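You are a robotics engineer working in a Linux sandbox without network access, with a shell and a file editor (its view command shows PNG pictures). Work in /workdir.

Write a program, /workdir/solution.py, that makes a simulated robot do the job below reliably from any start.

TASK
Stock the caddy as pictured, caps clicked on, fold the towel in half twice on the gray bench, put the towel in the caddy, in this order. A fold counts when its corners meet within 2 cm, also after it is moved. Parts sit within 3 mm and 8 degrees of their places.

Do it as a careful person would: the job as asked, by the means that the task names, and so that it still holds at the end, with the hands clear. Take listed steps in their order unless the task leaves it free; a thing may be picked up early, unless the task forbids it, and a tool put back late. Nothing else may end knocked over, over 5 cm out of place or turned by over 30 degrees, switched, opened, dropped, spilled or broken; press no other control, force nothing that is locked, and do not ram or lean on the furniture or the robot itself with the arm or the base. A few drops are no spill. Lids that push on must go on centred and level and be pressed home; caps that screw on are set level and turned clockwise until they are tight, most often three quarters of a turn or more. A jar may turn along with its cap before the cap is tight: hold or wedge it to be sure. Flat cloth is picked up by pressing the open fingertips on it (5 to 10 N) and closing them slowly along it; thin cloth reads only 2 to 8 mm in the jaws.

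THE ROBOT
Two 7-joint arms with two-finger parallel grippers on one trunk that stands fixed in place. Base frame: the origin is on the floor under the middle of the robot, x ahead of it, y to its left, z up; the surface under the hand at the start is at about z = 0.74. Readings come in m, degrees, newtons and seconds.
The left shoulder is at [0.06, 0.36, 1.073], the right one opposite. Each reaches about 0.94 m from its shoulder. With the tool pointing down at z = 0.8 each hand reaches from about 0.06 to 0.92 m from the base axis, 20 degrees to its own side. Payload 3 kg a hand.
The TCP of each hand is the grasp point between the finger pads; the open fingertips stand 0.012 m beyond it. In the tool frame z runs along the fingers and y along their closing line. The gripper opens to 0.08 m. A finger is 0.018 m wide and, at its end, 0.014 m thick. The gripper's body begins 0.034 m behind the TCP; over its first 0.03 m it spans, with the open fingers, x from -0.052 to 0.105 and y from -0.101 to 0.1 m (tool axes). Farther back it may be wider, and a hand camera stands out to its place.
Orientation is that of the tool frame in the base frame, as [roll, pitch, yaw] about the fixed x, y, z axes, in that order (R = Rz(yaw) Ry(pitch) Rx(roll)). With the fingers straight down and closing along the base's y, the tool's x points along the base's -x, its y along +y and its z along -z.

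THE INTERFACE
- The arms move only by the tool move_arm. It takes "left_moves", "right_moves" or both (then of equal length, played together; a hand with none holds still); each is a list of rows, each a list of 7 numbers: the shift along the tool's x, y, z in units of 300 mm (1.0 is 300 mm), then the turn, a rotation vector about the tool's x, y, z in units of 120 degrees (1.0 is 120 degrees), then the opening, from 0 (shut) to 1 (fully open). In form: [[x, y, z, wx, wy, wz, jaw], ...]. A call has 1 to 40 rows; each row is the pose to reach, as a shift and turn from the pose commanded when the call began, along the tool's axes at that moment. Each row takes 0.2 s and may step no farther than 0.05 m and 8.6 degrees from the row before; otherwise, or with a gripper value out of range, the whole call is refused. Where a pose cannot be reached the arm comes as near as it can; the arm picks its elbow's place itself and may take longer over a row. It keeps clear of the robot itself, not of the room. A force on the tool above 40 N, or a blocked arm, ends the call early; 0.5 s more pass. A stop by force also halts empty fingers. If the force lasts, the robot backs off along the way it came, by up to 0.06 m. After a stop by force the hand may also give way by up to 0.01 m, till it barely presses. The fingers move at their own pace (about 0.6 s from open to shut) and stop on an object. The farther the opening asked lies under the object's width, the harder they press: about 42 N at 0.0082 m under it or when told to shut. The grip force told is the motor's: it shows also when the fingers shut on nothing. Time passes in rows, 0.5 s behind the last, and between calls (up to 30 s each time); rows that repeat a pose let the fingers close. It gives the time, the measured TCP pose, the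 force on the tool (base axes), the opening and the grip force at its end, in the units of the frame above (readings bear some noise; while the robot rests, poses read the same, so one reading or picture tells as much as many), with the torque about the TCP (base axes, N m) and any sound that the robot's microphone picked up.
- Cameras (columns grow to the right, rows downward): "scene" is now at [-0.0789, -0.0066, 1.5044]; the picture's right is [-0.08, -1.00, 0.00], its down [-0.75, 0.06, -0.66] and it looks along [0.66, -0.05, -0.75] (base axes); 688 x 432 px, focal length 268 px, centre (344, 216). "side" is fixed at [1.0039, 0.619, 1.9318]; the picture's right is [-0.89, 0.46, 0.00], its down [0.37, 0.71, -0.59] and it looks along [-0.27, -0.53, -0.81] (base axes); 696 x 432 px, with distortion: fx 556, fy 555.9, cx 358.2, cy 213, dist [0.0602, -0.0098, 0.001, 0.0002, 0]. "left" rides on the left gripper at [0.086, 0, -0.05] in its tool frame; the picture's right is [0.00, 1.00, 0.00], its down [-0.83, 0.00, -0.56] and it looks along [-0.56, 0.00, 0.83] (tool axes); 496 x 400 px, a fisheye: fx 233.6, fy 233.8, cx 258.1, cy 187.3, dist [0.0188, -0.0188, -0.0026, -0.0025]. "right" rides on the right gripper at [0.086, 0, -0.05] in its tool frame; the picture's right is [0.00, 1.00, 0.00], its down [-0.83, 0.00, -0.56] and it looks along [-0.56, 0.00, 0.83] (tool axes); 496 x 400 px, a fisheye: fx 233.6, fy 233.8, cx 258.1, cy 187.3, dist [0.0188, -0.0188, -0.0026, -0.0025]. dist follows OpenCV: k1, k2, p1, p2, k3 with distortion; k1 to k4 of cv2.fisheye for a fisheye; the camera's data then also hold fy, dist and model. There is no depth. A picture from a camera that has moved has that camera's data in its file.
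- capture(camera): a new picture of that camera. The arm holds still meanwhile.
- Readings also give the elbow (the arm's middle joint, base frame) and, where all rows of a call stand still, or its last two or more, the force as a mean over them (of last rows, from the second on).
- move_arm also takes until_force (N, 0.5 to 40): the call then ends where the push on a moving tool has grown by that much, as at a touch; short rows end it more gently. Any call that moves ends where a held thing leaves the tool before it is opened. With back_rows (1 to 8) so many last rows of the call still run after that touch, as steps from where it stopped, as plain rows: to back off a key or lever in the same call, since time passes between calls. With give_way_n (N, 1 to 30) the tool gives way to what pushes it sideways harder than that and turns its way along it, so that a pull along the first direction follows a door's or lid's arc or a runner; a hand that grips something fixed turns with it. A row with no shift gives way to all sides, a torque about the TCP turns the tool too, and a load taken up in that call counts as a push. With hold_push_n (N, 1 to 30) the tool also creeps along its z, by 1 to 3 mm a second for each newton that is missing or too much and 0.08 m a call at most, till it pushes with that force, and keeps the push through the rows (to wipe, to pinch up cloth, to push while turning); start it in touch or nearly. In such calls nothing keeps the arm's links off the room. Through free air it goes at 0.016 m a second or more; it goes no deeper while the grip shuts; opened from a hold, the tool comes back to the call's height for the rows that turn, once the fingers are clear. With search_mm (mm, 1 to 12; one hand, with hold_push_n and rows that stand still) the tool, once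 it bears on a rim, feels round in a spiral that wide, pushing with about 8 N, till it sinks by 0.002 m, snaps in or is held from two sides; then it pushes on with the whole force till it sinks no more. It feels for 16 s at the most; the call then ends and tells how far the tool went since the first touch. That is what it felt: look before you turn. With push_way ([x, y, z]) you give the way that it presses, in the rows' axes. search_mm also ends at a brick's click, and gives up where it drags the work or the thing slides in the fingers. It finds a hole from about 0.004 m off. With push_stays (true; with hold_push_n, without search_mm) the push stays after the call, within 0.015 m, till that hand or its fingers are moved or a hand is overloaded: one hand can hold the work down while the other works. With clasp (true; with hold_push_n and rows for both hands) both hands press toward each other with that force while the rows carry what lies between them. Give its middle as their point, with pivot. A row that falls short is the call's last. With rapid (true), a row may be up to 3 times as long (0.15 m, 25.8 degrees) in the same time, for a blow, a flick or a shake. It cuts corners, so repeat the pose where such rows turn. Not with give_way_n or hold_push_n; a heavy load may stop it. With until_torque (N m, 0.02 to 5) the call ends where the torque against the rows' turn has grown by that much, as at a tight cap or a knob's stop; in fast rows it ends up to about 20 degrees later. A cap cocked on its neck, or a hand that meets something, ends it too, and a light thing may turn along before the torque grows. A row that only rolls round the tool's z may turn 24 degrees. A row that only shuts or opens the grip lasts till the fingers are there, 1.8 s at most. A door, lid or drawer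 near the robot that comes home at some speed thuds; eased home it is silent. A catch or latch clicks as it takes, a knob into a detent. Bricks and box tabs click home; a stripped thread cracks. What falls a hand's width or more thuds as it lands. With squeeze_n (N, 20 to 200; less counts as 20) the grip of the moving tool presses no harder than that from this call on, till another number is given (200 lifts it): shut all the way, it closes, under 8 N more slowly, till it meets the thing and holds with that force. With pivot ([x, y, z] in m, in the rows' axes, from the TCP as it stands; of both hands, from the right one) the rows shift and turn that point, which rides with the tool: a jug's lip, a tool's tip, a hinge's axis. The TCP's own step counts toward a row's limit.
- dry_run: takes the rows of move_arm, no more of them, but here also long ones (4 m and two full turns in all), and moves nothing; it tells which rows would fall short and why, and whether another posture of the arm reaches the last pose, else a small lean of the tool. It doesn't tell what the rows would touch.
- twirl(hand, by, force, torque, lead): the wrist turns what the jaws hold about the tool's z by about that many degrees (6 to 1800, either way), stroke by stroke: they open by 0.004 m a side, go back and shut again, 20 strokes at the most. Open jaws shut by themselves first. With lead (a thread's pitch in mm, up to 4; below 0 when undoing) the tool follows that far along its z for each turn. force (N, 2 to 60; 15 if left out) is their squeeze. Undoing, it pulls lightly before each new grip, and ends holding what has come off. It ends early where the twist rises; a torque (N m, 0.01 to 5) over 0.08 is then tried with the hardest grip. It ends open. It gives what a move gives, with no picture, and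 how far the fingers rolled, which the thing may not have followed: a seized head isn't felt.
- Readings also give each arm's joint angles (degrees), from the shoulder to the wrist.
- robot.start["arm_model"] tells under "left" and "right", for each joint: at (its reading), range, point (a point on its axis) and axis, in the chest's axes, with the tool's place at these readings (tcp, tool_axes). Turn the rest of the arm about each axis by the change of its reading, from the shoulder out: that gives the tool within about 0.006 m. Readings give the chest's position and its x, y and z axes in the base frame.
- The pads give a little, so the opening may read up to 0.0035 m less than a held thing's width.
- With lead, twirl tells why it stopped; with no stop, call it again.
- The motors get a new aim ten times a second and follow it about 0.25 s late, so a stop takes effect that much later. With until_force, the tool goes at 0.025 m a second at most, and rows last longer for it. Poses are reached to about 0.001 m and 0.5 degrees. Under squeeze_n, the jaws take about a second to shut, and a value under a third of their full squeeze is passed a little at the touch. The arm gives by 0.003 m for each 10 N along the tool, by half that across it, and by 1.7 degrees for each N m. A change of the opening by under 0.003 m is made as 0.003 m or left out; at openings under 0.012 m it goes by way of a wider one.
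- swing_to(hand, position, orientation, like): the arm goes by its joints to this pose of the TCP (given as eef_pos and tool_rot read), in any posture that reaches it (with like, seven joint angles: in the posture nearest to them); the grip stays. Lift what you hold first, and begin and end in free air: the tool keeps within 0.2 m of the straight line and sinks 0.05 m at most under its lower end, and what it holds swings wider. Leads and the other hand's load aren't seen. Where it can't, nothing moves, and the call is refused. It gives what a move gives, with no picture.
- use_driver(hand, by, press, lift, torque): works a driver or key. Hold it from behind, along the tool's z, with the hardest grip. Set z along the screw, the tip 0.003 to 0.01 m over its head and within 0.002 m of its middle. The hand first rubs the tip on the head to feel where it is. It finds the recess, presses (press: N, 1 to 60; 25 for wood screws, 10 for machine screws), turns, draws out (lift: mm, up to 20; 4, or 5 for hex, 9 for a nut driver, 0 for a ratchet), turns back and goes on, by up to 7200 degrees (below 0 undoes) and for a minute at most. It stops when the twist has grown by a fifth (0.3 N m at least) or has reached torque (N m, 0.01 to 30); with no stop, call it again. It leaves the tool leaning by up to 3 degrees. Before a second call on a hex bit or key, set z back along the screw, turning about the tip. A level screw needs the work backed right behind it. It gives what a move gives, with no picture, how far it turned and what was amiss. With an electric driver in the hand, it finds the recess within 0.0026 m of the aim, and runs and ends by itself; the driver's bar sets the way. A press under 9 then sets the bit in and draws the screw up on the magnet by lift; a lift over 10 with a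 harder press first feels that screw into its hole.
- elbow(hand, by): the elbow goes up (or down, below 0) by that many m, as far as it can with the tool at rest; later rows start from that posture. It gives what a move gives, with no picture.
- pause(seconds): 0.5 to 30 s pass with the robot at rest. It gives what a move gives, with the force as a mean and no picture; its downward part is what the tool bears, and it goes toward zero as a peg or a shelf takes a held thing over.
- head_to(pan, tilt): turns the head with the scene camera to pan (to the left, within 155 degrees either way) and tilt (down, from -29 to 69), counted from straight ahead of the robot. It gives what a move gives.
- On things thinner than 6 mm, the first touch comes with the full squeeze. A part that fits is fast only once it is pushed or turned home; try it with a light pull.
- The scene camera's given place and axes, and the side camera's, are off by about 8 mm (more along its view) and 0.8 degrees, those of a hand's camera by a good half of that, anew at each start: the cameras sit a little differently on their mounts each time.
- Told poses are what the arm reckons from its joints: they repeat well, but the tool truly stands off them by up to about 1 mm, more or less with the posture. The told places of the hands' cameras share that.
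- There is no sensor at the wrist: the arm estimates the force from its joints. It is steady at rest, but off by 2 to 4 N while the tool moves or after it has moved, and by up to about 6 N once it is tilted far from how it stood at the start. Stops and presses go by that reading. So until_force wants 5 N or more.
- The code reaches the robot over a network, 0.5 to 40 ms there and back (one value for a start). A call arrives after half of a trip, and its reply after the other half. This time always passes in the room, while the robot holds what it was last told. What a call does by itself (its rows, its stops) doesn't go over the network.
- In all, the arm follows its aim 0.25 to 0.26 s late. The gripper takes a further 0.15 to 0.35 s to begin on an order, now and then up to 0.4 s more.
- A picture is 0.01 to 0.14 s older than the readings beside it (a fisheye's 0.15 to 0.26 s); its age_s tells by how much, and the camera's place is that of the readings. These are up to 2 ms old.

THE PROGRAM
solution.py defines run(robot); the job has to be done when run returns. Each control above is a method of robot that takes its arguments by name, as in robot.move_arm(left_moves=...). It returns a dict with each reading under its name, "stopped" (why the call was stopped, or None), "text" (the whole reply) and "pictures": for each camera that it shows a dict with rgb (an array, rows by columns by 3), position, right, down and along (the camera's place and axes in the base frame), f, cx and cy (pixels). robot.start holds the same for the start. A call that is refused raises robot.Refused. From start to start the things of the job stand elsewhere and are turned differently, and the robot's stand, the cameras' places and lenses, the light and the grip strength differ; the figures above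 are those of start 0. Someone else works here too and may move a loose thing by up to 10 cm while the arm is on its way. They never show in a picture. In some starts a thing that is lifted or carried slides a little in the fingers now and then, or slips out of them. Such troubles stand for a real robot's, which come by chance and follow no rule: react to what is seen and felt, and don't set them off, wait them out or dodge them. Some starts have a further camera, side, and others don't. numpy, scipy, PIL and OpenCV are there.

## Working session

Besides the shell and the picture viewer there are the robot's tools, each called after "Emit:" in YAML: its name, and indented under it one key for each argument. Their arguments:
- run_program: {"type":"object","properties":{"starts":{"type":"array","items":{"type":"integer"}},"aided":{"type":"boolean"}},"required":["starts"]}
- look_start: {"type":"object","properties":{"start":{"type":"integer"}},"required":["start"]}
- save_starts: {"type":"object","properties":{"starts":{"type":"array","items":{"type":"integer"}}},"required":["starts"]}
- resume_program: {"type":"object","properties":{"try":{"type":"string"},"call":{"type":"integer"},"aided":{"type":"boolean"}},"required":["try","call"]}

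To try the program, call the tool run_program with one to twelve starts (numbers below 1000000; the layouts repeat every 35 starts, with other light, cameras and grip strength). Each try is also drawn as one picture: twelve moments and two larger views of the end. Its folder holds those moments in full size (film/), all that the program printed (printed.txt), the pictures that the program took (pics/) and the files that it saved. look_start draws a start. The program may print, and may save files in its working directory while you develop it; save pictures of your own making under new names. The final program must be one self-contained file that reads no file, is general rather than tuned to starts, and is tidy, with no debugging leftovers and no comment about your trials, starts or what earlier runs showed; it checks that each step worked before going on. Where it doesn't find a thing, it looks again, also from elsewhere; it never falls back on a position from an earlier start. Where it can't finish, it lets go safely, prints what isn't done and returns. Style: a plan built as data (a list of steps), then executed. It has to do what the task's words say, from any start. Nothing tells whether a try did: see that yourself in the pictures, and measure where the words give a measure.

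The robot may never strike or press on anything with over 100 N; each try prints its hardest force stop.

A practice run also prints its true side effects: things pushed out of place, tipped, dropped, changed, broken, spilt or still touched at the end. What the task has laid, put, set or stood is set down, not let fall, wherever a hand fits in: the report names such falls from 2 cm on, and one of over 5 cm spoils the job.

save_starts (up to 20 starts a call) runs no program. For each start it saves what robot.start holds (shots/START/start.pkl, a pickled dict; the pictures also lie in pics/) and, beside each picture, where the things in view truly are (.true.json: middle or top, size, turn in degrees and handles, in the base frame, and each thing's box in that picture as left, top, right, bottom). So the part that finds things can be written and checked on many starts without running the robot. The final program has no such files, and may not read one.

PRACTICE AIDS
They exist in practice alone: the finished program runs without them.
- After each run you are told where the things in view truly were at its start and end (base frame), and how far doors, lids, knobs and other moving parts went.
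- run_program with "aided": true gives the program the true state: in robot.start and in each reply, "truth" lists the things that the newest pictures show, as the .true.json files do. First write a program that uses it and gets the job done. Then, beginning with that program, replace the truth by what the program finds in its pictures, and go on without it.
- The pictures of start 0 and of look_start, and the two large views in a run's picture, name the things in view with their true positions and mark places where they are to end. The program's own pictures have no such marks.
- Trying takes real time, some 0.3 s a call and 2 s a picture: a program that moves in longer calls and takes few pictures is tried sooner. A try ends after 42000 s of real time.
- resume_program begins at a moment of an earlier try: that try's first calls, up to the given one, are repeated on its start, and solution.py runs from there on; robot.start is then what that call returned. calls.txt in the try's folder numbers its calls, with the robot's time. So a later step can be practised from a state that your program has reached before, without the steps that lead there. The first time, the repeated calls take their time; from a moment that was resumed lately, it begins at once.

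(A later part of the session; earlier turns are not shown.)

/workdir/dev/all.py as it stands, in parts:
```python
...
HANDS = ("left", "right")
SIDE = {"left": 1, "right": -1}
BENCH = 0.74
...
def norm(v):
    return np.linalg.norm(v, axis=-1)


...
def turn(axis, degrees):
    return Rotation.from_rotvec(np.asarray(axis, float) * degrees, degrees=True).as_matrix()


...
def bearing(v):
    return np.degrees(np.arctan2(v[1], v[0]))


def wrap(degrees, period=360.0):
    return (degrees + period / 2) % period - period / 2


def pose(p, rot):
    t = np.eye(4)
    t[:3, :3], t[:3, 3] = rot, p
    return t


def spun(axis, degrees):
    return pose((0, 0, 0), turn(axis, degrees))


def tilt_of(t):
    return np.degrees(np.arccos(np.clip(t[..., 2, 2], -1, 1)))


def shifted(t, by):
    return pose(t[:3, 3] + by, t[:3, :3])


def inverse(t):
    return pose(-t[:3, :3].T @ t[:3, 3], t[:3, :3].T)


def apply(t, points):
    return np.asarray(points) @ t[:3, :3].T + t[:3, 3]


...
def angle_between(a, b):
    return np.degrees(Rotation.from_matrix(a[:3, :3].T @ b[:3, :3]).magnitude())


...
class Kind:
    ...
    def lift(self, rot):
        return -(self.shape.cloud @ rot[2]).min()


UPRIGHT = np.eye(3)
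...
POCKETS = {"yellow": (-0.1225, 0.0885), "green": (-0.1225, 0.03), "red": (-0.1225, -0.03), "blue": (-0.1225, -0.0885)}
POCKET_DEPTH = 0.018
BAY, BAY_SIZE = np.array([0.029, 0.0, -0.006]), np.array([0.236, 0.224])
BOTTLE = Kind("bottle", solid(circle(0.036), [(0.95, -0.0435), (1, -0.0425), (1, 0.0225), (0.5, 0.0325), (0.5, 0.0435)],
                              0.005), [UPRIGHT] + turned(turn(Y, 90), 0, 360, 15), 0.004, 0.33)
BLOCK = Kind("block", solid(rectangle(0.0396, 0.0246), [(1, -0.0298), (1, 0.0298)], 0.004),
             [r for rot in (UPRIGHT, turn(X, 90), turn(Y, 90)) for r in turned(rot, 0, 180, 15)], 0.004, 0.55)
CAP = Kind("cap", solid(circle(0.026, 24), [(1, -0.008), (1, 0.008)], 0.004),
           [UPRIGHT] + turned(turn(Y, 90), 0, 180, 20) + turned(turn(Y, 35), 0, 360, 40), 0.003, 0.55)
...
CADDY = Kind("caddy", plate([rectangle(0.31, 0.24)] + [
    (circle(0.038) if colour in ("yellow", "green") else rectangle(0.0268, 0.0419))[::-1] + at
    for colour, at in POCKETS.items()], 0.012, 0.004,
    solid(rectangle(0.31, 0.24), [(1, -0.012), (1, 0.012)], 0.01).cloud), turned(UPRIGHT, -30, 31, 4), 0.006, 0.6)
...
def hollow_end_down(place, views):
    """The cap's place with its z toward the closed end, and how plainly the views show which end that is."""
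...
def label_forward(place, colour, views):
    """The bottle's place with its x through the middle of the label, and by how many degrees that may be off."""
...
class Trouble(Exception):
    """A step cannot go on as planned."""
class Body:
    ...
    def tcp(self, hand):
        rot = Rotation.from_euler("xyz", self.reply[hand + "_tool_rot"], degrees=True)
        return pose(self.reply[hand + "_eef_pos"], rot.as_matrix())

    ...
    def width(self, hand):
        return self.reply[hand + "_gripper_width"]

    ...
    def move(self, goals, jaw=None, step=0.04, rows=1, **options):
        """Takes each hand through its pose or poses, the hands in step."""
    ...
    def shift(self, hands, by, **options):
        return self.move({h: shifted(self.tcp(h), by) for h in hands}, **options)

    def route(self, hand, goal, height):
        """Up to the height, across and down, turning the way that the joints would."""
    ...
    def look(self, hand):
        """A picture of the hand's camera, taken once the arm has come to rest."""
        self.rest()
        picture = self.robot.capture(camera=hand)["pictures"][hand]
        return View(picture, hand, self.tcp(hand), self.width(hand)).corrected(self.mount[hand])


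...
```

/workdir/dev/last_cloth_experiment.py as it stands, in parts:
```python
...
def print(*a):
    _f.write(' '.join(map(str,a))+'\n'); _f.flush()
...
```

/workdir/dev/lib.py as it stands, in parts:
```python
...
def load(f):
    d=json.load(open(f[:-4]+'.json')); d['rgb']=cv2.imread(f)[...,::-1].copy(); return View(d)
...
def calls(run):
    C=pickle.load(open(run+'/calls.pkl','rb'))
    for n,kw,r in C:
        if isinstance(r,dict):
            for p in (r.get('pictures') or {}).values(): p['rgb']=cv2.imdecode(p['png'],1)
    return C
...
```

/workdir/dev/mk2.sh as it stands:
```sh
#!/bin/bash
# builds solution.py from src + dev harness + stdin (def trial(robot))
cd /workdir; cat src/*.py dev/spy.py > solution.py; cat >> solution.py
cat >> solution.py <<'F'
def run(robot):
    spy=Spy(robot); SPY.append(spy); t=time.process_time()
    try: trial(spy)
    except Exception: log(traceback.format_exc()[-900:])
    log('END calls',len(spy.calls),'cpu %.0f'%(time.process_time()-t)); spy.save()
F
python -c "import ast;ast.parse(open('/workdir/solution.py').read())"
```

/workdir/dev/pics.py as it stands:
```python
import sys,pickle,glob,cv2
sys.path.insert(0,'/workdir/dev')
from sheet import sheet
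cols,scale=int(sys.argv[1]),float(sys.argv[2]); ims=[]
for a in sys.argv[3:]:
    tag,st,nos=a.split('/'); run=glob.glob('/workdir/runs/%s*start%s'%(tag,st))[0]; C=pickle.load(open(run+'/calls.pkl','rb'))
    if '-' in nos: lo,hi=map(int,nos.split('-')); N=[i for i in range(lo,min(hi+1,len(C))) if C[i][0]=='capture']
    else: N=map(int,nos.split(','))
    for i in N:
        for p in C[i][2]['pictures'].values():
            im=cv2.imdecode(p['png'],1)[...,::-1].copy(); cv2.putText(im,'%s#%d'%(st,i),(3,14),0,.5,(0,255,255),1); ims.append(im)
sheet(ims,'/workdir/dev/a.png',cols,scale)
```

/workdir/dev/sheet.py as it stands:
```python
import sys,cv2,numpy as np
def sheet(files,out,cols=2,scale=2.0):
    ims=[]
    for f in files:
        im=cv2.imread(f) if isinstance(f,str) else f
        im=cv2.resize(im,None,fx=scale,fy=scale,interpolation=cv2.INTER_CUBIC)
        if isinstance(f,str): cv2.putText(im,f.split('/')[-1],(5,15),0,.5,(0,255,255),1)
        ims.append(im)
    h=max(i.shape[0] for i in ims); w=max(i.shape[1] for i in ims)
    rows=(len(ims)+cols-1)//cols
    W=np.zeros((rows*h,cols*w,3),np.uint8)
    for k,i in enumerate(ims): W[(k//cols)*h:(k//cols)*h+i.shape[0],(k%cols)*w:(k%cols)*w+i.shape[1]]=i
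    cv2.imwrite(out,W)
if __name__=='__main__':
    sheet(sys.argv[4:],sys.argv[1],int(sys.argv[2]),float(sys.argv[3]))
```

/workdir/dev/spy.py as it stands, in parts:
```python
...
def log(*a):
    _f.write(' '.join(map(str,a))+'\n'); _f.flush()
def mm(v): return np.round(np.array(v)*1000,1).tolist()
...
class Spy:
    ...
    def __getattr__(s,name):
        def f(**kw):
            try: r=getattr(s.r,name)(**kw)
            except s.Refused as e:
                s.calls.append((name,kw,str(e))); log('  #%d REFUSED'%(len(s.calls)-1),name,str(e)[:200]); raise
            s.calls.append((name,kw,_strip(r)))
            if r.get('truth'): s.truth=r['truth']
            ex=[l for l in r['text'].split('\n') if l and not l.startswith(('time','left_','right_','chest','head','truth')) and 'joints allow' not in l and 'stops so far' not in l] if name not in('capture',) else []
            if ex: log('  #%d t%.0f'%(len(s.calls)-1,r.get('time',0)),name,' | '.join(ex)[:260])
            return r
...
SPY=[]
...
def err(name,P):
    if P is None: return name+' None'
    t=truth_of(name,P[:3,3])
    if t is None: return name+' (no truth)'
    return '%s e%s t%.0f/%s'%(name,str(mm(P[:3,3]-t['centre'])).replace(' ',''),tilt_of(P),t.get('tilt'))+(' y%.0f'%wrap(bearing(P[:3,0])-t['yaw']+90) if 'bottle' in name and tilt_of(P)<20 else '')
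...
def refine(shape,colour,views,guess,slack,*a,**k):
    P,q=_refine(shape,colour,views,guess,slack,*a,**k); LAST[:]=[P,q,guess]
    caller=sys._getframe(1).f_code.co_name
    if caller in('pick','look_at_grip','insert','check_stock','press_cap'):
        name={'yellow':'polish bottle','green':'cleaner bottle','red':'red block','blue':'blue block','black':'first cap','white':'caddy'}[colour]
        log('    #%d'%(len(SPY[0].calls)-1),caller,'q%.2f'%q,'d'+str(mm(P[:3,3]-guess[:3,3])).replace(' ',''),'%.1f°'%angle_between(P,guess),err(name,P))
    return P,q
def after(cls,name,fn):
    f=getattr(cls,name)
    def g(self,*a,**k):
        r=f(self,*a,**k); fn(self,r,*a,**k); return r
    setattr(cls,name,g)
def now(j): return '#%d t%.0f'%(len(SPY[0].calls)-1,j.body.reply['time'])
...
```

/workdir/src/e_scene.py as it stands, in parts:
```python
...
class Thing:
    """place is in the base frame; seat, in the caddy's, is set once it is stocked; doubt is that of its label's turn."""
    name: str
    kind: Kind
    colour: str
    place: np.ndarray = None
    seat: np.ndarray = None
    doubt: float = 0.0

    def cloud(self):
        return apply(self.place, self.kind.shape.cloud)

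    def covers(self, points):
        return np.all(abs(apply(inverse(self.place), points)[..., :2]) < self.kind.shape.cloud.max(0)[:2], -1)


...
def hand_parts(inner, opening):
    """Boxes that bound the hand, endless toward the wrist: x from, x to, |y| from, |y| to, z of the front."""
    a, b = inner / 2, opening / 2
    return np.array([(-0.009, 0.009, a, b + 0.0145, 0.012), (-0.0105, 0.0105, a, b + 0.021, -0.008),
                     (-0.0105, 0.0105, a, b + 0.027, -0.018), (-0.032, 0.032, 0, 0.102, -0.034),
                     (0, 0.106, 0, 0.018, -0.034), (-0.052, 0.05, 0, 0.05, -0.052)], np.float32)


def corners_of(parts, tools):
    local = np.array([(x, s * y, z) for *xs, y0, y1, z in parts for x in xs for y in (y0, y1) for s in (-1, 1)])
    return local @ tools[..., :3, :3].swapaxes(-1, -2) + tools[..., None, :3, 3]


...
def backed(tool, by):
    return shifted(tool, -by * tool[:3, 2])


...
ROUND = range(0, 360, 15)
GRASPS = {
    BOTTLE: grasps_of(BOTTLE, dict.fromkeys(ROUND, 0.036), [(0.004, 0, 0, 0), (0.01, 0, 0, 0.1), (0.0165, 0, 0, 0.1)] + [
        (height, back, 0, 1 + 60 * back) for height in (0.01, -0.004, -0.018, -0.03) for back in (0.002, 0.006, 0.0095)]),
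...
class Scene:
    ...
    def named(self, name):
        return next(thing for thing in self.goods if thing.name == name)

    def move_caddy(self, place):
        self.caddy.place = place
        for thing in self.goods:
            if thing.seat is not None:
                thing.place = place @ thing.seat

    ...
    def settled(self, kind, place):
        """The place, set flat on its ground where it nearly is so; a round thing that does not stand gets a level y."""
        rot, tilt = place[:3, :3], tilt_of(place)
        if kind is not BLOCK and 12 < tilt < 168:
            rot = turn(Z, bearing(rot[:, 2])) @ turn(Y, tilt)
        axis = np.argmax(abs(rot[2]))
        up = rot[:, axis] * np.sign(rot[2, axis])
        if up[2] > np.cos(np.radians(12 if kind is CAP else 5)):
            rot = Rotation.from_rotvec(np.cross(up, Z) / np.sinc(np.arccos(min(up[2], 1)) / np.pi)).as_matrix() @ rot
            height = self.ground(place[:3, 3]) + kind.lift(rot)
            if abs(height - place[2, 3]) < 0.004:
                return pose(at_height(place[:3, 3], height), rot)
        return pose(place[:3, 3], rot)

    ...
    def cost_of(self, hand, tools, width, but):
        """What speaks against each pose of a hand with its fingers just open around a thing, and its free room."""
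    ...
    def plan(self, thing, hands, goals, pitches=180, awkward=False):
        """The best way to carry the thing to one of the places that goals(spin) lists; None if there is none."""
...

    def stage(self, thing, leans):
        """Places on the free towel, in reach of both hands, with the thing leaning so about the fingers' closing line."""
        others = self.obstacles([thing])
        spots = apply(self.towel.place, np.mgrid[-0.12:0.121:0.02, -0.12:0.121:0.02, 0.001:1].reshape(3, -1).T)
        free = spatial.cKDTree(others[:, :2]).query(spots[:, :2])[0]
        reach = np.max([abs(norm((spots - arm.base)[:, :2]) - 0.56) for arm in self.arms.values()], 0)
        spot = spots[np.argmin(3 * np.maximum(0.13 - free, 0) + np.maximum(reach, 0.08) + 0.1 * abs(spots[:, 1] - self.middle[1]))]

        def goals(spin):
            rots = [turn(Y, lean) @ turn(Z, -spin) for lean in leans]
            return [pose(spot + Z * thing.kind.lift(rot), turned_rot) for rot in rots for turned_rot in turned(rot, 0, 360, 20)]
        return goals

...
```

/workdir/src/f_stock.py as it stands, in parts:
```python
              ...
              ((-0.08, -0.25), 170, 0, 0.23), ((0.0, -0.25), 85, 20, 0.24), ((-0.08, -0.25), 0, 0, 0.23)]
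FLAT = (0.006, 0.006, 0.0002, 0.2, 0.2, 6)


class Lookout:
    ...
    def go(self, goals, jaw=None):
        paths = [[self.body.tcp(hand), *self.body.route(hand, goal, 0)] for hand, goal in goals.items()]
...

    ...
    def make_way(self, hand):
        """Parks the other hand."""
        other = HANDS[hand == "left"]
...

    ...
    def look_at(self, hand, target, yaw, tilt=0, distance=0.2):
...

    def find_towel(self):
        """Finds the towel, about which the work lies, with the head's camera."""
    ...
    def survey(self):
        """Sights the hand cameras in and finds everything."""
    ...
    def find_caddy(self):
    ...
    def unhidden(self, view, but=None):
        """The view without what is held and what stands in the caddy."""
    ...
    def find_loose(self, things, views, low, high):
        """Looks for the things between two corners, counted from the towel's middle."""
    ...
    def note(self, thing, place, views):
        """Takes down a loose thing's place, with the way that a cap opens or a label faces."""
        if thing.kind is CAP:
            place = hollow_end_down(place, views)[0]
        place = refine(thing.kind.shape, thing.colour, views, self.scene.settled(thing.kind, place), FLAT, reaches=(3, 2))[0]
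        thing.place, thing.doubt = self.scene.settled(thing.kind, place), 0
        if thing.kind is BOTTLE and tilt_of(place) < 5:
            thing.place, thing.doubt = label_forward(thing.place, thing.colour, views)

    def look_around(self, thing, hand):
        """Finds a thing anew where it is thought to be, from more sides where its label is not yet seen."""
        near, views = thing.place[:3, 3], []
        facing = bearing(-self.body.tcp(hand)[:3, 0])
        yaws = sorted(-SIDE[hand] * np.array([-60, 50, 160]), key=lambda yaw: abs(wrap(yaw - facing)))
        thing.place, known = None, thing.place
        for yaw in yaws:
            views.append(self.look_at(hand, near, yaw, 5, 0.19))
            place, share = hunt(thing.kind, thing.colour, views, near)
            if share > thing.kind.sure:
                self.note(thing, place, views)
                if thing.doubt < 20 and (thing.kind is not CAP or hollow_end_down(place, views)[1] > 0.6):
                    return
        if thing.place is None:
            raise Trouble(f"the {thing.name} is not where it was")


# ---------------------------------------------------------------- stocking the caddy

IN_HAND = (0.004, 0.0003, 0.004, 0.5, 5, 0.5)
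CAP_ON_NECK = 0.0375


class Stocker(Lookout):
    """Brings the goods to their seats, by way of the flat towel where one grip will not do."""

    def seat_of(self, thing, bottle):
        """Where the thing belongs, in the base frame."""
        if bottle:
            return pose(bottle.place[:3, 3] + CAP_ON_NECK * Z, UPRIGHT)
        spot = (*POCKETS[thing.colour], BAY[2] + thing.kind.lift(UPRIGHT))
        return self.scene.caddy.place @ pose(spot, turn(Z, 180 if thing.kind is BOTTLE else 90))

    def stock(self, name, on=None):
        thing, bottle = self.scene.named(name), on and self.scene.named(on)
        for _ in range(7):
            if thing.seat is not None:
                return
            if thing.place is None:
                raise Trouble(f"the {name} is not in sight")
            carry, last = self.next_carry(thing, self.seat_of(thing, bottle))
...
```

View /workdir/dev/a.png

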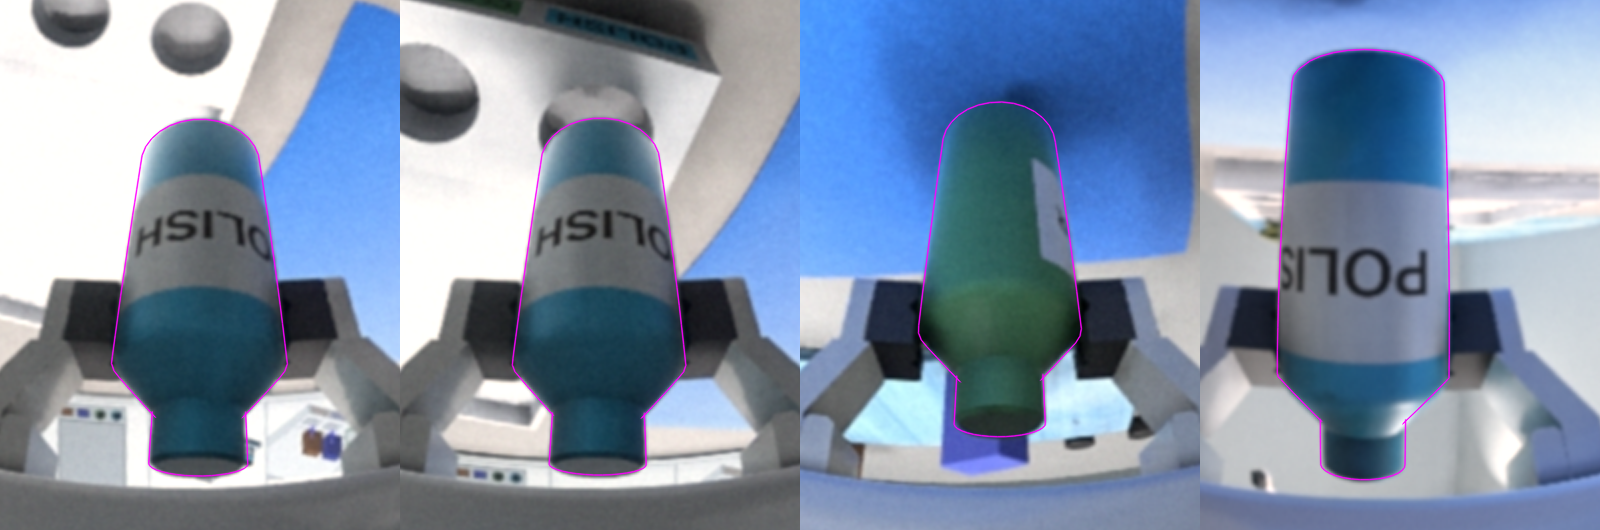

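```bash
cd /workdir; python - <<'E'
p='src/f_stock.py'; s=open(p).read()
a=s.index('    def look_around(self')
s=s[:a]+'''    def look_around(self, thing, hand):
        """Finds a thing anew about where it is thought to be, from more sides while its label or hollow is unseen."""
        near, views = thing.place[:3, 3], []
        corner = (near - self.scene.middle)[:2]
        facing = bearing(-self.body.tcp(hand)[:3, 0])
        for yaw in sorted(-SIDE[hand] * np.array([-60, 50, 160]), key=lambda yaw: abs(wrap(yaw - facing))):
            views.append(self.unhidden(self.look_at(hand, near, yaw, 5, 0.2)))
            thing.place = None
            self.find_loose([thing], views, corner - 0.13, corner + 0.13)
            if thing.place is not None and thing.doubt < SURE:
                return
            if thing.place is not None:
                near = thing.place[:3, 3]
        if thing.place is None:
            raise Trouble(f"the {thing.name} is not where it was")


# ---------------------------------------------------------------- stocking the caddy

CAP_ON_NECK = 0.0375
SQUEEZE = {BOTTLE: 30, BLOCK: 30, CAP: 200}
STILL = (0.001, 0.001, 0.0002, 0.2, 0.2, 0.5)


class Stocker(Lookout):
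    """Brings the goods to their seats, by way of the flat towel where one grip will not do."""

    def seat_of(self, thing, bottle):
        """Where the thing belongs, in the base frame."""
        if bottle:
            return pose(bottle.place[:3, 3] + CAP_ON_NECK * Z, UPRIGHT)
        spot = (*POCKETS[thing.colour], BAY[2] + thing.kind.lift(UPRIGHT))
        return self.scene.caddy.place @ pose(spot, turn(Z, 180 if thing.kind is BOTTLE else 90))

    def stock(self, name, on=None):
        thing, bottle = self.scene.named(name), on and self.scene.named(on)
        for _ in range(8):
            if thing.place is None:
                raise Trouble(f"the {name} is not in sight")
            if thing.seat is not None:
                return self.press_cap(thing) if bottle else self.check_seat(thing)
            carry, last = self.next_carry(thing, self.seat_of(thing, bottle))
            if carry.thing.doubt > SURE:
                self.look_around(carry.thing, carry.hand)
                carry, last = self.next_carry(thing, self.seat_of(thing, bottle))
            if self.pick(carry) and not (last and self.insert(carry, bottle)):
                self.set_down(carry, last)
        raise Trouble(f"the {name} cannot be brought to its seat")

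    def next_carry(self, thing, seat):
        """The next move toward the seat, and whether it ends there."""
        scene = self.scene
        turns = {BOTTLE: [0], BLOCK: [0, 180], CAP: ROUND}[thing.kind]
        others = [t for t in scene.goods if t is not thing and t.seat is None and t.place is not None]
        others = [t for t in others if norm(t.place[:3, 3] - thing.place[:3, 3]) < 0.13]
        others.sort(key=lambda t: norm(t.place[:3, 3] - thing.place[:3, 3]))
        for mover, awkward in [(thing, False), (thing, True)] + [(t, a) for a in (False, True) for t in others]:
            if mover is thing and thing.doubt <= SURE and not awkward:
                carry = scene.plan(thing, ["right"], lambda spin: [seat @ spun(Z, a - spin * (len(turns) > 2)) for a in turns], 15)
                if carry:
                    return carry, True
            slack = (0, -7, 7, -14, 14) if mover.kind is CAP else (0,)
            for leans in (0,), (90, -90), (180,):
                goals = scene.stage(mover, [lean + off for lean in leans for off in slack])
                carry = scene.plan(mover, HANDS, goals, awkward=awkward)
                if carry:
                    return carry, False
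        raise Trouble(f"no grip is free on the {thing.name}")

    def pick(self, carry):
        """Takes the thing, unless a last look shows it elsewhere than planned."""
        body, thing, hand = self.body, carry.thing, carry.hand
        self.make_way(hand)
        self.go({hand: backed(thing.place @ carry.reach, 0.1)}, carry.opening)
        place, share = refine(thing.kind.shape, thing.colour, [body.look(hand)], thing.place, FLAT)
        if share < 0.7 * thing.kind.sure or norm(place[:3, 3] - thing.place[:3, 3]) > 0.005:
            self.look_around(thing, hand)
            return False
        tool = place @ carry.reach
        body.move({hand: backed(tool, 0.065)})
        if body.move({hand: tool}, until_force=9) or norm(body.tcp(hand)[:3, 3] - tool[:3, 3]) > 0.003:
            body.move({hand: backed(tool, 0.1)})
            raise Trouble(f"something is in the way to the {thing.name}")
        body.move({hand: tool}, jaw=0, rows=3, squeeze_n=SQUEEZE[thing.kind])
        self.held = carry
        self.check_grip()
        body.shift([hand], 0.02 * Z, step=0.01)
        self.check_grip()
        return True

    def check_grip(self):
        if abs(self.body.width(self.held.hand) + 0.001 - self.held.width) > 0.004:
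            raise Trouble(f"the {self.held.thing.name} is not in the grip")

    def bring(self, aim):
        """Carries the held thing to the pose that aim() gives for its grip; returns the view from there."""
        for _ in range(4):
            try:
                self.go({self.held.hand: aim()})
                return self.look_at_grip()
            except Trouble:
                self.look_at_grip()
        raise Trouble(f"the {self.held.thing.name} cannot be carried there")

    def look_at_grip(self):
        """A view that tells whether the held thing has slid in the fingers."""
        carry, thing = self.held, self.held.thing
        view = self.body.look(carry.hand)
        self.check_grip()
        guess = view.tool @ inverse(carry.grasp)
        place, share = in_fingers(thing.kind.shape, view, guess)
        slid = (place[:3, 3] - guess[:3, 3]) @ view.tool[:3, :3]
        if share > 0.45 and (abs(slid[0]) > 0.004 or angle_between(place, guess) > 6):
            guess = place
        elif share > 0.45 and abs(slid[2]) > 0.002:
            guess = shifted(guess, slid[2] * view.tool[:3, 2])
        if thing.kind is BOTTLE and tilt_of(guess) < 20:
            place, doubt = label_forward(guess, thing.colour, [view])
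            if doubt < 4 and angle_between(place, guess) < 30:
                guess = place
        carry.grasp = inverse(guess) @ view.tool
        return view

    def let_go(self):
        carry, hand = self.held, self.held.hand
        carry.thing.place = self.body.tcp(hand) @ inverse(carry.grasp)
        self.body.move({hand: self.body.tcp(hand)}, jaw=carry.width + 0.01)
        self.held = None
        self.body.shift([hand], 0.07 * Z, step=0.015)

    def set_down(self, carry, as_held=False):
        """Sets the held thing on the towel, as planned or the way that it is held, and finds it there."""
        body, hand, thing = self.body, carry.hand, carry.thing
        if as_held:
            carry.goal = pose(self.scene.free_spot(thing), (body.tcp(hand) @ inverse(carry.grasp))[:3, :3])
        planned = carry.goal @ carry.grasp

        def aim(above=0.025):
            tool = planned
            if thing.kind is not CAP and tilt_of(carry.goal) < 10:
                lean = np.cross((tool @ inverse(carry.grasp))[:3, 2], Z) @ tool[:3, 1]
                tool = tool @ spun(Y, np.degrees(lean))
            lowest = min(apply(tool @ inverse(carry.grasp), thing.kind.shape.cloud)[:, 2].min(),
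                         corners_of(hand_parts(0, carry.opening), tool)[:, 2].min() - 0.002)
            return shifted(tool, (BENCH + 0.002 + above - lowest) * Z)

        self.bring(aim)
        body.move({hand: aim(0.008)}, step=0.01)
        body.move({hand: aim(-0.0015)}, step=0.002, until_force=5)
        self.let_go()
        self.look_around(thing, hand)

    def insert(self, carry, bottle):
        """Sets the held thing into its pocket or onto its bottle; tells whether it went in."""
        body, scene, thing, hand = self.body, self.scene, carry.thing, carry.hand
        depth = 0.012 if bottle else POCKET_DEPTH
        turn_in_seat = inverse(self.seat_of(thing, bottle)) @ carry.goal

        def aim(above):
            return shifted(self.seat_of(thing, bottle) @ turn_in_seat @ carry.grasp, above * Z)

        view = self.bring(lambda: aim(0.04 if bottle else 0.1))
        place, share = refine(CADDY.shape, "white", [self.unhidden(view)], scene.caddy.place, FLAT)
        if share > CADDY.sure:
            scene.move_caddy(place)
        else:
            self.find_caddy()
            self.bring(lambda: aim(0.04 if bottle else 0.1))
        for _ in range(2):
            if not np.isfinite(scene.cost_of(hand, aim(0)[None], carry.width, [thing, bottle])[0][0]):
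                return False
            body.move({hand: aim(depth + 0.015)})
            view = self.look_at_grip()
            if bottle:
                bottle.place = refine(BOTTLE.shape, bottle.colour, [self.unhidden(view, bottle)], bottle.place, STILL)[0]
            else:
                scene.move_caddy(refine(CADDY.shape, "white", [self.unhidden(view)], scene.caddy.place, STILL)[0])
            body.move({hand: aim(depth + 0.003)}, step=0.01)
            body.move({hand: aim(-0.003)}, step=0.002, until_force=6)
            if bottle or body.tcp(hand)[2, 3] - aim(0)[2, 3] > 0.004:
                body.move({hand: body.tcp(hand)}, hold_push_n=28 if bottle else 8, search_mm=4,
                          push_way=(-body.tcp(hand)[2, :3]).tolist())
            self.check_grip()
            if body.tcp(hand)[2, 3] - aim(0)[2, 3] < 0.004:
                self.let_go()
                thing.seat = inverse(scene.caddy.place) @ self.seat_of(thing, bottle)
                scene.move_caddy(scene.caddy.place)
                return True
            body.shift([hand], 0.015 * Z, step=0.005)
        return False

    def check_seat(self, thing):
        view = self.unhidden(self.look_at("right", thing.place[:3, 3], 0, 20, 0.2), thing)
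        place, share = refine(thing.kind.shape, thing.colour, [view], thing.place, FLAT)
        if share < 0.7 * thing.kind.sure or norm(place[:3, 3] - thing.place[:3, 3]) > 0.005:
            thing.seat = None
            raise Trouble(f"the {thing.name} is not in its seat")

    def press_cap(self, cap):
        """Presses the cap home with the shut fingers, and feels how high it then stands."""
        body = self.body
        top = pose(cap.place[:3, 3] + 0.02 * Z, body.tcp("right")[:3, :3])
        self.go({"right": shifted(top, 0.015 * Z)}, 0)
        body.move({"right": shifted(top, -0.006 * Z)}, until_force=6)
        body.move({"right": body.tcp("right")}, rows=10, hold_push_n=30)
        height = body.tcp("right")[2, 3] - top[2, 3]
        body.shift(["right"], 0.04 * Z, step=0.01)

    def recover(self):
        """Lets go of what is held over the towel, and looks at everything anew."""
        body = self.body
        if self.held and body.width(self.held.hand) > 0.008:
            hand = self.held.hand
            body.shift([hand], 0.03 * Z, step=0.01)
            above = pose(self.scene.free_spot(self.held.thing) + 0.13 * Z, body.tcp(hand)[:3, :3])
            body.move({hand: body.route(hand, above, 0.96)})
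            body.shift([hand], -0.115 * Z, until_force=5)
            self.let_go()
        self.held = None
        for hand in HANDS:
            body.shift([hand], max(0.93 - body.tcp(hand)[2, 3], 0) * Z, step=0.02)
        self.survey()
'''
s=s.replace('''        if thing.kind is CAP:
            place = hollow_end_down(place, views)[0]
        place = refine(thing.kind.shape, thing.colour, views, self.scene.settled(thing.kind, place), FLAT, reaches=(3, 2))[0]
        thing.place, thing.doubt = self.scene.settled(thing.kind, place), 0
        if thing.kind is BOTTLE and tilt_of(place) < 5:
            thing.place, thing.doubt = label_forward(thing.place, thing.colour, views)
''','''        place = refine(thing.kind.shape, thing.colour, views, self.scene.settled(thing.kind, place), FLAT, reaches=(3, 2))[0]
        thing.place, thing.doubt = self.scene.settled(thing.kind, place), 0
        if thing.kind is CAP:
            place, evidence = hollow_end_down(thing.place, views)
            thing.place, thing.doubt = self.scene.settled(CAP, place), 180 * (evidence < 0.6)
        if thing.kind is BOTTLE and tilt_of(place) < 5:
            thing.place, thing.doubt = label_forward(thing.place, thing.colour, views)
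''')
s=s.replace('''FLAT = (0.006, 0.006, 0.0002, 0.2, 0.2, 6)
''','''FLAT = (0.006, 0.006, 0.0002, 0.2, 0.2, 6)
SURE = 6
''')
open(p,'w').write(s)
p='src/e_scene.py'; s=open(p).read()
s=s.replace('''    def stage(self, thing, leans):
        """Places on the free towel, in reach of both hands, with the thing leaning so about the fingers' closing line."""
        others''','''    def free_spot(self, thing):
        """A spot for the thing on the flat towel, in reach of both hands."""
        others''')
s=s.replace('''        spot = spots[np.argmin(3 * np.maximum(0.13 - free, 0) + np.maximum(reach, 0.08) + 0.1 * abs(spots[:, 1] - self.middle[1]))]
''','''        aside = abs(spots[:, 1] - self.middle[1])
        return spots[np.argmin(3 * np.maximum(0.13 - free, 0) + np.maximum(reach, 0.08) + 0.1 * aside)]

    def stage(self, thing, leans):
        """Places on the towel with the thing leaning so about the fingers' closing line."""
        spot = self.free_spot(thing)
''')
s=s.replace("np.radians(12 if kind is CAP else 5)","np.radians(12 if kind is CAP or tilt < 12 else 5)")
s=s.replace("[(0.004, 0, 0, 0), (0.01, 0, 0, 0.1), (0.0165, 0, 0, 0.1)]","[(0.004, 0, 0, 0), (0.0125, 0, 0, 0.1), (0.0165, 0, 0, 0.4)]")
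s=s.replace("doubt is that of its label's turn","doubt is that of its turn, in degrees")
open(p,'w').write(s)
p='dev/spy.py'; s=open(p).read()
s=s.replace("if caller in('pick','look_at_grip','insert','check_stock','press_cap'):","if caller in('pick','insert','check_seat','press_cap'):")
s=s.replace("and 'stops so far' not in l]","and not l.startswith('stops so far')]").replace("' | '.join(ex)[:260])","' | '.join(ex).replace('the commanded pose now lies on the row\\'s line, as far along as the tool got','').replace('the force on the tool changed by as much as was asked','TOUCH').replace('; the commanded pose is now the measured one','')[:260])")
s+='''_inf=in_fingers
def in_fingers(shape,view,guess):
    P,q=_inf(shape,view,guess); name=JOB[0].held.thing.name
    log('    #%d'%(len(SPY[0].calls)-1),'grip q%.2f'%q,'d'+str(mm((P[:3,3]-guess[:3,3])@view.tool[:3,:3])).replace(' ',''),'%.1f°'%angle_between(P,guess),'guess',err(name,guess).split(' ',2)[2],'w',view.opening)
    return P,q
JOB=[]
after(Lookout,'__init__',lambda j,r,rb:JOB.append(j))
def attempt(j,f,*a):
    for k in range(4):
        try:
            if k: j.recover()
            return f(*a)
        except Trouble as e: log(now(j),'TROUBLE',e)
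    raise Trouble('gave up')
GOODS=[('polish bottle',None),('cleaner bottle',None),('first cap','polish bottle'),('second cap','cleaner bottle'),('red block',None),('blue block',None)]
'''
open(p,'w').write(s)
E
grep -n "stops so far" dev/spy.py | cut -c1-250; python - <<'E'
import pickle
C=pickle.load(open('/workdir/runs/042_start4/calls.pkl','rb')); print(C[57][2]['text'][:200]); print(C[57][2].keys())
E
dev/mk2.sh <<'E'
def trial(r):
    j=Stocker(r); j.find_towel(); j.survey()
    for name,on in GOODS: attempt(j,j.stock,name,on)
E
```

```text
27:            ex=[l for l in r['text'].split('\n') if l and not l.startswith(('time','left_','right_','chest','head','truth')) and 'joints allow' not in l and not l.startswith('stops so far')] if name not in('capture',) else []
time: 87.2
left_eef_pos: [0.379, 0.5006, 1.0476]
left_tool_rot: [179.7, 0.2, 120.0]
left_force: [-0.7, 1.1, 0.4]
left_wrist_torque: [-0.08, -0.13, 0.02]
left_gripper_width: 0.08
left_gripper_force: 0.
dict_keys(['stopped', 'text', 'time', 'left_eef_pos', 'left_tool_rot', 'left_force', 'left_wrist_torque', 'left_gripper_width', 'left_gripper_force', 'left_joint angles', 'left_elbow', 'right_eef_pos', 'right_tool_rot', 'right_force', 'right_wrist_torque', 'right_gripper_width', 'right_gripper_force', 'right_joint angles', 'right_elbow', "right joints allow a turn about the tool's z of", 'chest position', 'chest axes', 'head pan, tilt', 'stops so far', 'truth', 'pictures'])
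```

Emit:
run_program:
  starts: [2,4,20]
  aided: true

```text
start 2: the program ran to its end; ended at 1614 s after 987 calls; force stops 0; side effects: none; picture: runs/044_start2/film.png
truly, at the start (base frame, m): polish bottle middle [0.542, 0.203, 0.795], turned 128.0 degrees; cleaner bottle middle [0.465, 0.093, 0.795], turned -19.0 degrees; red buffing block middle [0.437, 0.203, 0.782], turned 6.0 degrees; blue buffing block middle [0.639, 0.206, 0.782], turned -40.0 degrees; black bottle cap middle [0.411, 0.057, 0.748], turned -31.0 degrees; black bottle cap middle [0.638, 0.056, 0.748], turned -152.0 degrees; towel middle [0.567, -0.17, 0.741], its own corners [[0.393, 0.009, 0.741], [0.392, -0.333, 0.741], [0.733, -0.343, 0.741], [0.734, 0.001, 0.741]], 100% lying open; gray bench top [0.747, -0.17, 0.74], turned 90.0 degrees; caddy top [0.581, -0.5, 0.746], turned -90.0 degrees; care goods board middle [0.527, 0.15, 0.746], turned -90.0 degrees; towel tub middle [0.809, 0.333, 0.77], turned -80.0 degrees; caddy middle [0.552, -0.5, 0.752], turned -90.0 degrees
truly, at the end (base frame, m): polish bottle middle [0.493, -0.111, 0.784], turned -163.0 degrees; cleaner bottle middle [0.465, 0.093, 0.795], turned -19.0 degrees; red buffing block middle [0.437, 0.203, 0.782], turned 6.0 degrees; blue buffing block middle [0.639, 0.206, 0.782], turned -40.0 degrees; black bottle cap middle [0.411, 0.057, 0.748], turned -31.0 degrees; black bottle cap middle [0.638, 0.056, 0.748], turned -152.0 degrees; towel middle [0.567, -0.17, 0.741], its own corners [[0.393, 0.009, 0.741], [0.392, -0.333, 0.741], [0.733, -0.343, 0.741], [0.734, 0.001, 0.741]], 100% lying open; gray bench top [0.747, -0.17, 0.74], turned 90.0 degrees; caddy top [0.581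, -0.5, 0.746], turned -90.0 degrees; care goods board middle [0.527, 0.15, 0.746], turned -90.0 degrees; caddy middle [0.552, -0.5, 0.752], turned -90.0 degrees; care kit leaflet middle [0.895, -0.254, 0.873], turned -83.0 degrees

start 4: the program ran to its end; ended at 905 s after 488 calls; force stops 1, the hardest at 47 N; side effects: none; picture: runs/044_start4/film.png
truly, at the start (base frame, m): polish bottle middle [0.477, 0.108, 0.795], turned -7.0 degrees; cleaner bottle middle [0.641, 0.073, 0.795], turned -121.0 degrees; red buffing block middle [0.501, 0.03, 0.782], turned 31.0 degrees; blue buffing block middle [0.66, 0.195, 0.77], turned -91.0 degrees; black bottle cap middle [0.448, 0.194, 0.748], turned -67.0 degrees; black bottle cap middle [0.394, 0.192, 0.748], turned -125.0 degrees; towel middle [0.567, -0.22, 0.741], its own corners [[0.393, -0.041, 0.741], [0.392, -0.383, 0.741], [0.733, -0.393, 0.741], [0.734, -0.049, 0.741]], 100% lying open; gray bench top [0.747, -0.22, 0.74], turned 90.0 degrees; caddy top [0.581, -0.55, 0.746], turned -90.0 degrees; caddy middle [0.552, -0.55, 0.752], turned -90.0 degrees; care goods board middle [0.527, 0.1, 0.746], turned -90.0 degrees
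truly, at the end (base frame, m): polish bottle middle [0.43, -0.464, 0.789], turned -81.0 degrees; cleaner bottle middle [0.431, -0.522, 0.789], turned -74.0 degrees; red buffing block middle [0.431, -0.581, 0.776], turned 90.0 degrees; blue buffing block middle [0.431, -0.639, 0.776], turned -90.0 degrees; black bottle cap middle [0.431, -0.522, 0.83], turned 151.0 degrees; black bottle cap middle [0.43, -0.464, 0.83], turned 136.0 degrees; towel middle [0.528, -0.146, 0.742], its own corners [[0.396, 0.022, 0.743], [0.321, -0.248, 0.724], [0.638, -0.355, 0.741], [0.732, -0.025, 0.741]], 98% lying open; gray bench top [0.747, -0.22, 0.74], turned 90.0 degrees; caddy top [0.582, -0.551, 0.746], turned -90.0 degrees; caddy middle [0.553, -0.551, 0.752], turned -90.0 degrees; folded crew t-shirt middle [0.581, -1.007, 0.769], turned -89.0 degrees; folded crew t-shirt middle [0.588, -1.004, 0.749], turned -91.0 degrees

start 20: the program ran to its end; ended at 517 s after 332 calls; force stops 1, the hardest at 40 N; side effects: ck polish is still touched; picture: runs/044_start20/film.png
truly, at the start (base frame, m): polish bottle middle [0.572, 0.31, 0.795], turned 170.0 degrees; cleaner bottle middle [0.566, 0.185, 0.795], turned -50.0 degrees; red buffing block middle [0.622, 0.287, 0.782], turned -108.0 degrees; blue buffing block middle [0.505, 0.193, 0.782], turned -127.0 degrees; black bottle cap middle [0.464, 0.264, 0.76], turned -95.0 degrees; black bottle cap middle [0.428, 0.18, 0.76], turned -155.0 degrees; towel middle [0.567, -0.07, 0.741], its own corners [[0.393, 0.109, 0.741], [0.392, -0.233, 0.741], [0.733, -0.243, 0.741], [0.734, 0.101, 0.741]], 100% lying open; gray bench top [0.747, -0.07, 0.74], turned 90.0 degrees; caddy top [0.581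, -0.4, 0.746], turned -90.0 degrees; care goods board middle [0.523, 0.244, 0.746], turned -94.0 degrees; caddy middle [0.552, -0.4, 0.752], turned -90.0 degrees; towel tub middle [0.816, 0.407, 0.77], turned -100.0 degrees
truly, at the end (base frame, m): polish bottle middle [0.49, -0.071, 0.784], turned 121.0 degrees; cleaner bottle middle [0.566, 0.185, 0.795], turned -50.0 degrees; red buffing block middle [0.622, 0.287, 0.782], turned -108.0 degrees; blue buffing block middle [0.505, 0.193, 0.782], turned -127.0 degrees; black bottle cap middle [0.464, 0.264, 0.76], turned -95.0 degrees; black bottle cap middle [0.428, 0.18, 0.76], turned -155.0 degrees; towel middle [0.567, -0.07, 0.741], its own corners [[0.393, 0.109, 0.741], [0.392, -0.233, 0.741], [0.733, -0.243, 0.741], [0.734, 0.101, 0.741]], 100% lying open; gray bench top [0.747, -0.07, 0.74], turned 90.0 degrees; caddy top [0.581, -0.4, 0.746], turned -90.0 degrees; care goods board middle [0.523, 0.244, 0.746], turned -94.0 degrees; caddy middle [0.552, -0.4, 0.752], turned -90.0 degrees; care kit leaflet middle [0.94, -0.121, 0.873], turned -78.0 degrees
```

```bash
cd /workdir; head -32 runs/044_start2/log.txt | cut -c1-200 | tail -31; echo; head -30 runs/044_start20/log.txt | cut -c1-160 | tail -29; grep -c PLAN runs/044_start4/log.txt
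```

```text
#31 t34 PLAN polish bottle right stage lean 0>0 goal tilt 0 open 22 at [0.0, 0.0, 12.5]
#41 t69   around polish bottle e[0.1,0.0,0.2] t0/0 y-4 ±11
#41 t69 PLAN polish bottle right stage lean 0>0 goal tilt 0 open 22 at [0.0, 0.0, 12.5]
    #44 pick q0.68 d[-0.2,-0.0,-0.1] 0.7° polish bottle e[-0.1,0.0,0.1] t0/0 y-5
    #51 grip q0.86 d[-3.1,0.3,-1.0] 2.3° guess e[-0.0,-0.5,-0.5] t0/1 y-5 w 0.0348
#55 t92   let go
#64 t109   around polish bottle e[0.4,-0.5,-0.8] t0/0 y-45 ±77
#64 t109 PLAN polish bottle right stage lean 0>0 goal tilt 0 open 22 at [0.0, 0.0, 12.5]
#73 t123   around polish bottle e[0.5,-0.6,-0.8] t0/0 y-46 ±77
#73 t123 PLAN polish bottle right stage lean 0>0 goal tilt 0 open 22 at [0.0, 0.0, 12.5]
    #76 pick q0.43 d[0.2,1.3,0.0] 0.2° polish bottle e[0.7,0.7,-0.7] t0/0 y-46
    #83 grip q0.84 d[-0.6,0.4,-0.7] 2.0° guess e[1.0,1.6,-1.3] t0/0 y-46 w 0.0343
#87 t144   let go
#96 t161   around polish bottle e[0.0,-0.2,-0.8] t0/0 y-54 ±80
#96 t161 PLAN polish bottle right stage lean 0>0 goal tilt 0 open 22 at [0.0, 0.0, 12.5]
#105 t175   around polish bottle e[-0.1,-0.4,-0.8] t0/0 y-53 ±78
#105 t175 PLAN polish bottle right stage lean 0>0 goal tilt 0 open 22 at [0.0, 0.0, 12.5]
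    #108 pick q0.43 d[0.1,1.3,0.0] 1.4° polish bottle e[0.0,0.8,-0.7] t0/0 y-52
    #115 grip q0.79 d[-1.3,0.5,-1.2] 1.8° guess e[0.9,0.7,-1.0] t0/1 y-52 w 0.0347
#119 t196   let go
#128 t213   around polish bottle e[0.4,0.3,-0.8] t0/0 y-55 ±79
#128 t213 PLAN polish bottle right stage lean 0>0 goal tilt 0 open 22 at [0.0, 0.0, 12.5]
#137 t227   around polish bottle e[0.4,0.1,-0.8] t0/0 y-59 ±80
#137 t227 PLAN polish bottle right stage lean 0>0 goal tilt 0 open 22 at [0.0, 0.0, 12.5]
    #140 pick q0.43 d[-0.2,0.9,-0.0] 1.2° polish bottle e[0.2,1.1,-0.8] t0/0 y-58
    #147 grip q0.77 d[-0.8,0.2,-1.5] 1.8° guess e[0.5,1.0,-1.5] t0/1 y-58 w 0.0347
#151 t248   let go
#160 t266   around polish bottle e[0.6,-0.0,-0.8] t0/0 y-56 ±75
#160 t266 PLAN polish bottle right stage lean 0>0 goal tilt 0 open 22 at [0.0, 0.0, 12.5]
#169 t280   around polish bottle e[0.7,-0.2,-0.8] t0/0 y-55 ±76
#169 t280 PLAN polish bottle right stage lean 0>0 goal tilt 0 open 22 at [0.0, 0.0, 12.5]

#31 t32 PLAN polish bottle left stage lean 0>0 goal tilt 0 open 22 at [0.0, 0.0, 12.5]
#35 t49   around polish bottle e[5.3,-6.0,-2.7] t14/0 y53 ±0
#35 t49 PLAN polish bottle left stage lean 14>0 goal tilt 0 open 20 at [0.0, 0.0, 12.5]
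    #38 pick q0.37 d[-0.0,-1.1,0.1] 7.4° polish bottle e[5.2,-7.1,-2.6] t14/0 y46
  #40 t58 move_arm stopped in row 3 (left hand): TOUCH; 
#41 t59 TROUBLE something is in the way to the polish bottle
#73 t94 SURVEY polish bottle e[-0.3,-1.3,0.2] t0/0 y-20±22 | cleaner bottle e[-0.9,-1.1,0.2] t0/0 y-1±3 | first cap e[-0.5,-1.5,-0.3] t0/0 | second cap e[0.1,-1
#73 t94 PLAN polish bottle left stage lean 0>0 goal tilt 0 open 22 at [0.0, 0.0, 12.5]
#77 t110   around polish bottle e[4.1,-5.8,-2.4] t14/0 y51 ±0
#77 t110 PLAN polish bottle left stage lean 14>0 goal tilt 0 open 19 at [0.0, 0.0, 12.5]
    #80 pick q0.39 d[0.7,-1.8,0.1] 8.0° polish bottle e[4.8,-7.6,-2.3] t14/0 y43
  #82 t118 move_arm stopped in row 3 (left hand): the force on the tool passed its limit at 40 N (the readings are from after the stop)
#83 t119 TROUBLE something is in the way to the polish bottle
#115 t155 SURVEY polish bottle e[-0.3,-1.2,0.3] t0/0 y-21±23 | cleaner bottle e[-1.1,-1.0,0.3] t0/0 y-2±3 | first cap e[-0.5,-1.5,-0.2] t0/0 | second cap e[0.1,
#115 t155 PLAN polish bottle left stage lean 0>0 goal tilt 0 open 22 at [0.0, 0.0, 12.5]
#119 t170   around polish bottle e[4.1,-6.1,-2.8] t14/0 y49 ±0
#119 t170 PLAN polish bottle left stage lean 14>0 goal tilt 0 open 18 at [0.0, 0.0, 12.5]
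    #122 pick q0.37 d[0.7,-1.8,0.1] 7.8° polish bottle e[4.8,-7.9,-2.7] t14/0 y41
  #124 t179 move_arm stopped in row 3 (left hand): TOUCH; 
#125 t180 TROUBLE something is in the way to the polish bottle
#157 t216 SURVEY polish bottle e[-0.3,-1.3,0.3] t0/0 y-8±10 | cleaner bottle e[-0.9,-1.1,0.3] t0/0 y-1±3 | first cap e[-0.3,-1.6,-0.2] t0/0 | second cap e[0.2,-
#157 t216 PLAN polish bottle left stage lean 0>0 goal tilt 0 open 22 at [0.0, 0.0, 12.5]
#161 t232   around polish bottle e[3.9,-5.9,-2.8] t14/0 y49 ±0
#161 t232 PLAN polish bottle left stage lean 14>0 goal tilt 0 open 19 at [0.0, 0.0, 12.5]
    #164 pick q0.36 d[0.4,-1.6,0.1] 7.4° polish bottle e[4.3,-7.5,-2.7] t14/0 y42
    #171 grip q0.75 d[4.2,0.5,-3.1] 17.5° guess e[-1.1,-7.7,-3.1] t0/14 y41 w 0.0347
  #173 t252 move_arm stopped in row 5 (left hand): TOUCH; 
#175 t255   let go
#184 t272   around polish bottle e[0.2,-1.7,-0.3] t0/0 y-20 ±93
23
```

```bash
cd /workdir; python dev/pics.py 4 0.75 044/2/56-64 044/20/34-35 044/20/176-184; grep -v "grip q\|insert q\|pick q" runs/044_start4/log.txt | cut -c1-170 | awk 'NR>1' | grep -v "around\|let go\|PLAN.*stage" | head -60
```

```text
#31 t33 PLAN polish bottle right LAST lean 0>0 goal tilt 0 open 22 at [0.0, 0.0, 12.5]
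  #47 t72 move_arm stopped in row 13 (right hand): TOUCH; 
    #52 check_seat q0.68 d[-0.8,-0.2,-0.0] 0.6° polish bottle e[-0.8,-0.2,0.2] t0/0 y-2
  #138 t233 move_arm stopped in row 6 (left hand): TOUCH; 
  #204 t356 move_arm stopped in row 5 (left hand): TOUCH; 
  #305 t552 move_arm stopped in row 5 (right hand): TOUCH; 
#316 t572 TROUBLE the cleaner bottle cannot be brought to its seat
#348 t611 SURVEY polish bottle e[-0.8,1.3,-0.1] t0/0 y-1±4 | cleaner bottle e[-0.8,1.2,-0.5] t0/0 y-2±4 | first cap e[-1.4,2.0,0.0] t0/0 | second cap e[-1.4,2.0,0.0] t0/0
#348 t611 PLAN cleaner bottle right LAST lean 0>0 goal tilt 0 open 22 at [0.0, 0.0, 12.5]
  #364 t644 move_arm stopped in row 13 (right hand): TOUCH; 
    #369 check_seat q0.58 d[0.5,-1.1,0.0] 0.9° cleaner bottle e[-0.7,0.7,-1.2] t0/0 y2
#369 t652 PLAN first cap right LAST lean 0>0 goal tilt 0 open 18 at [0.0, 0.0, 7.0]
  #384 t677 move_arm heard: snap | stopped in row 8 (right hand): TOUCH; 
  #385 t694 move_arm the right tool went since the first touch: [-0.0008, -0.0004, -0.001]
  #389 t701 move_arm stopped in row 1 (right hand): TOUCH; 
  #390 t702 move_arm stopped in row 3 (right hand): the force on the tool passed its limit at 47 N (the readings are from after the stop)
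#391 t703 PLAN second cap right LAST lean 0>0 goal tilt 0 open 8 at [0.0, 0.0, 7.0]
  #406 t729 move_arm stopped in row 7 (right hand): TOUCH; 
  #407 t746 move_arm the right tool went since the first touch: [-0.0003, 0.0001, 0.0]
  #413 t753 move_arm stopped in row 8 (right hand): TOUCH; 
  #414 t770 move_arm the right tool went since the first touch: [0.0, 0.0003, 0.0]
#425 t785 PLAN second cap right LAST lean 0>0 goal tilt 0 open 22 at [0.0, 0.0, 7.0]
  #440 t806 move_arm stopped in row 8 (right hand): TOUCH; 
  #441 t823 move_arm the right tool went since the first touch: [-0.0002, 0.0001, 0.0]
  #445 t829 move_arm heard: snap | stopped in row 1 (right hand): TOUCH; 
#447 t833 PLAN red block right LAST lean 0>0 goal tilt 0 open 22 at [0.0, 0.0, 19.0]
  #462 t859 move_arm stopped in row 13 (right hand): TOUCH; 
    #467 check_seat q0.91 d[-0.1,0.2,0.1] 0.5° red block e[-0.6,0.3,0.5] t0/0
#467 t866 PLAN blue block right LAST lean 15>15 goal tilt 0 open 21 at [-0.5, 0.0, 13.9]
  #482 t893 move_arm stopped in row 4 (right hand): TOUCH; 
  #483 t897 move_arm the right tool went since the first touch: [-0.0001, 0.0012, -0.0168] | stopped in row 1 (right hand): it sank and bears again, or is held from two s
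    #488 check_seat q0.90 d[-0.7,0.4,0.1] 0.5° blue block e[-0.6,0.1,0.2] t1/0
END calls 489 cpu 54
```

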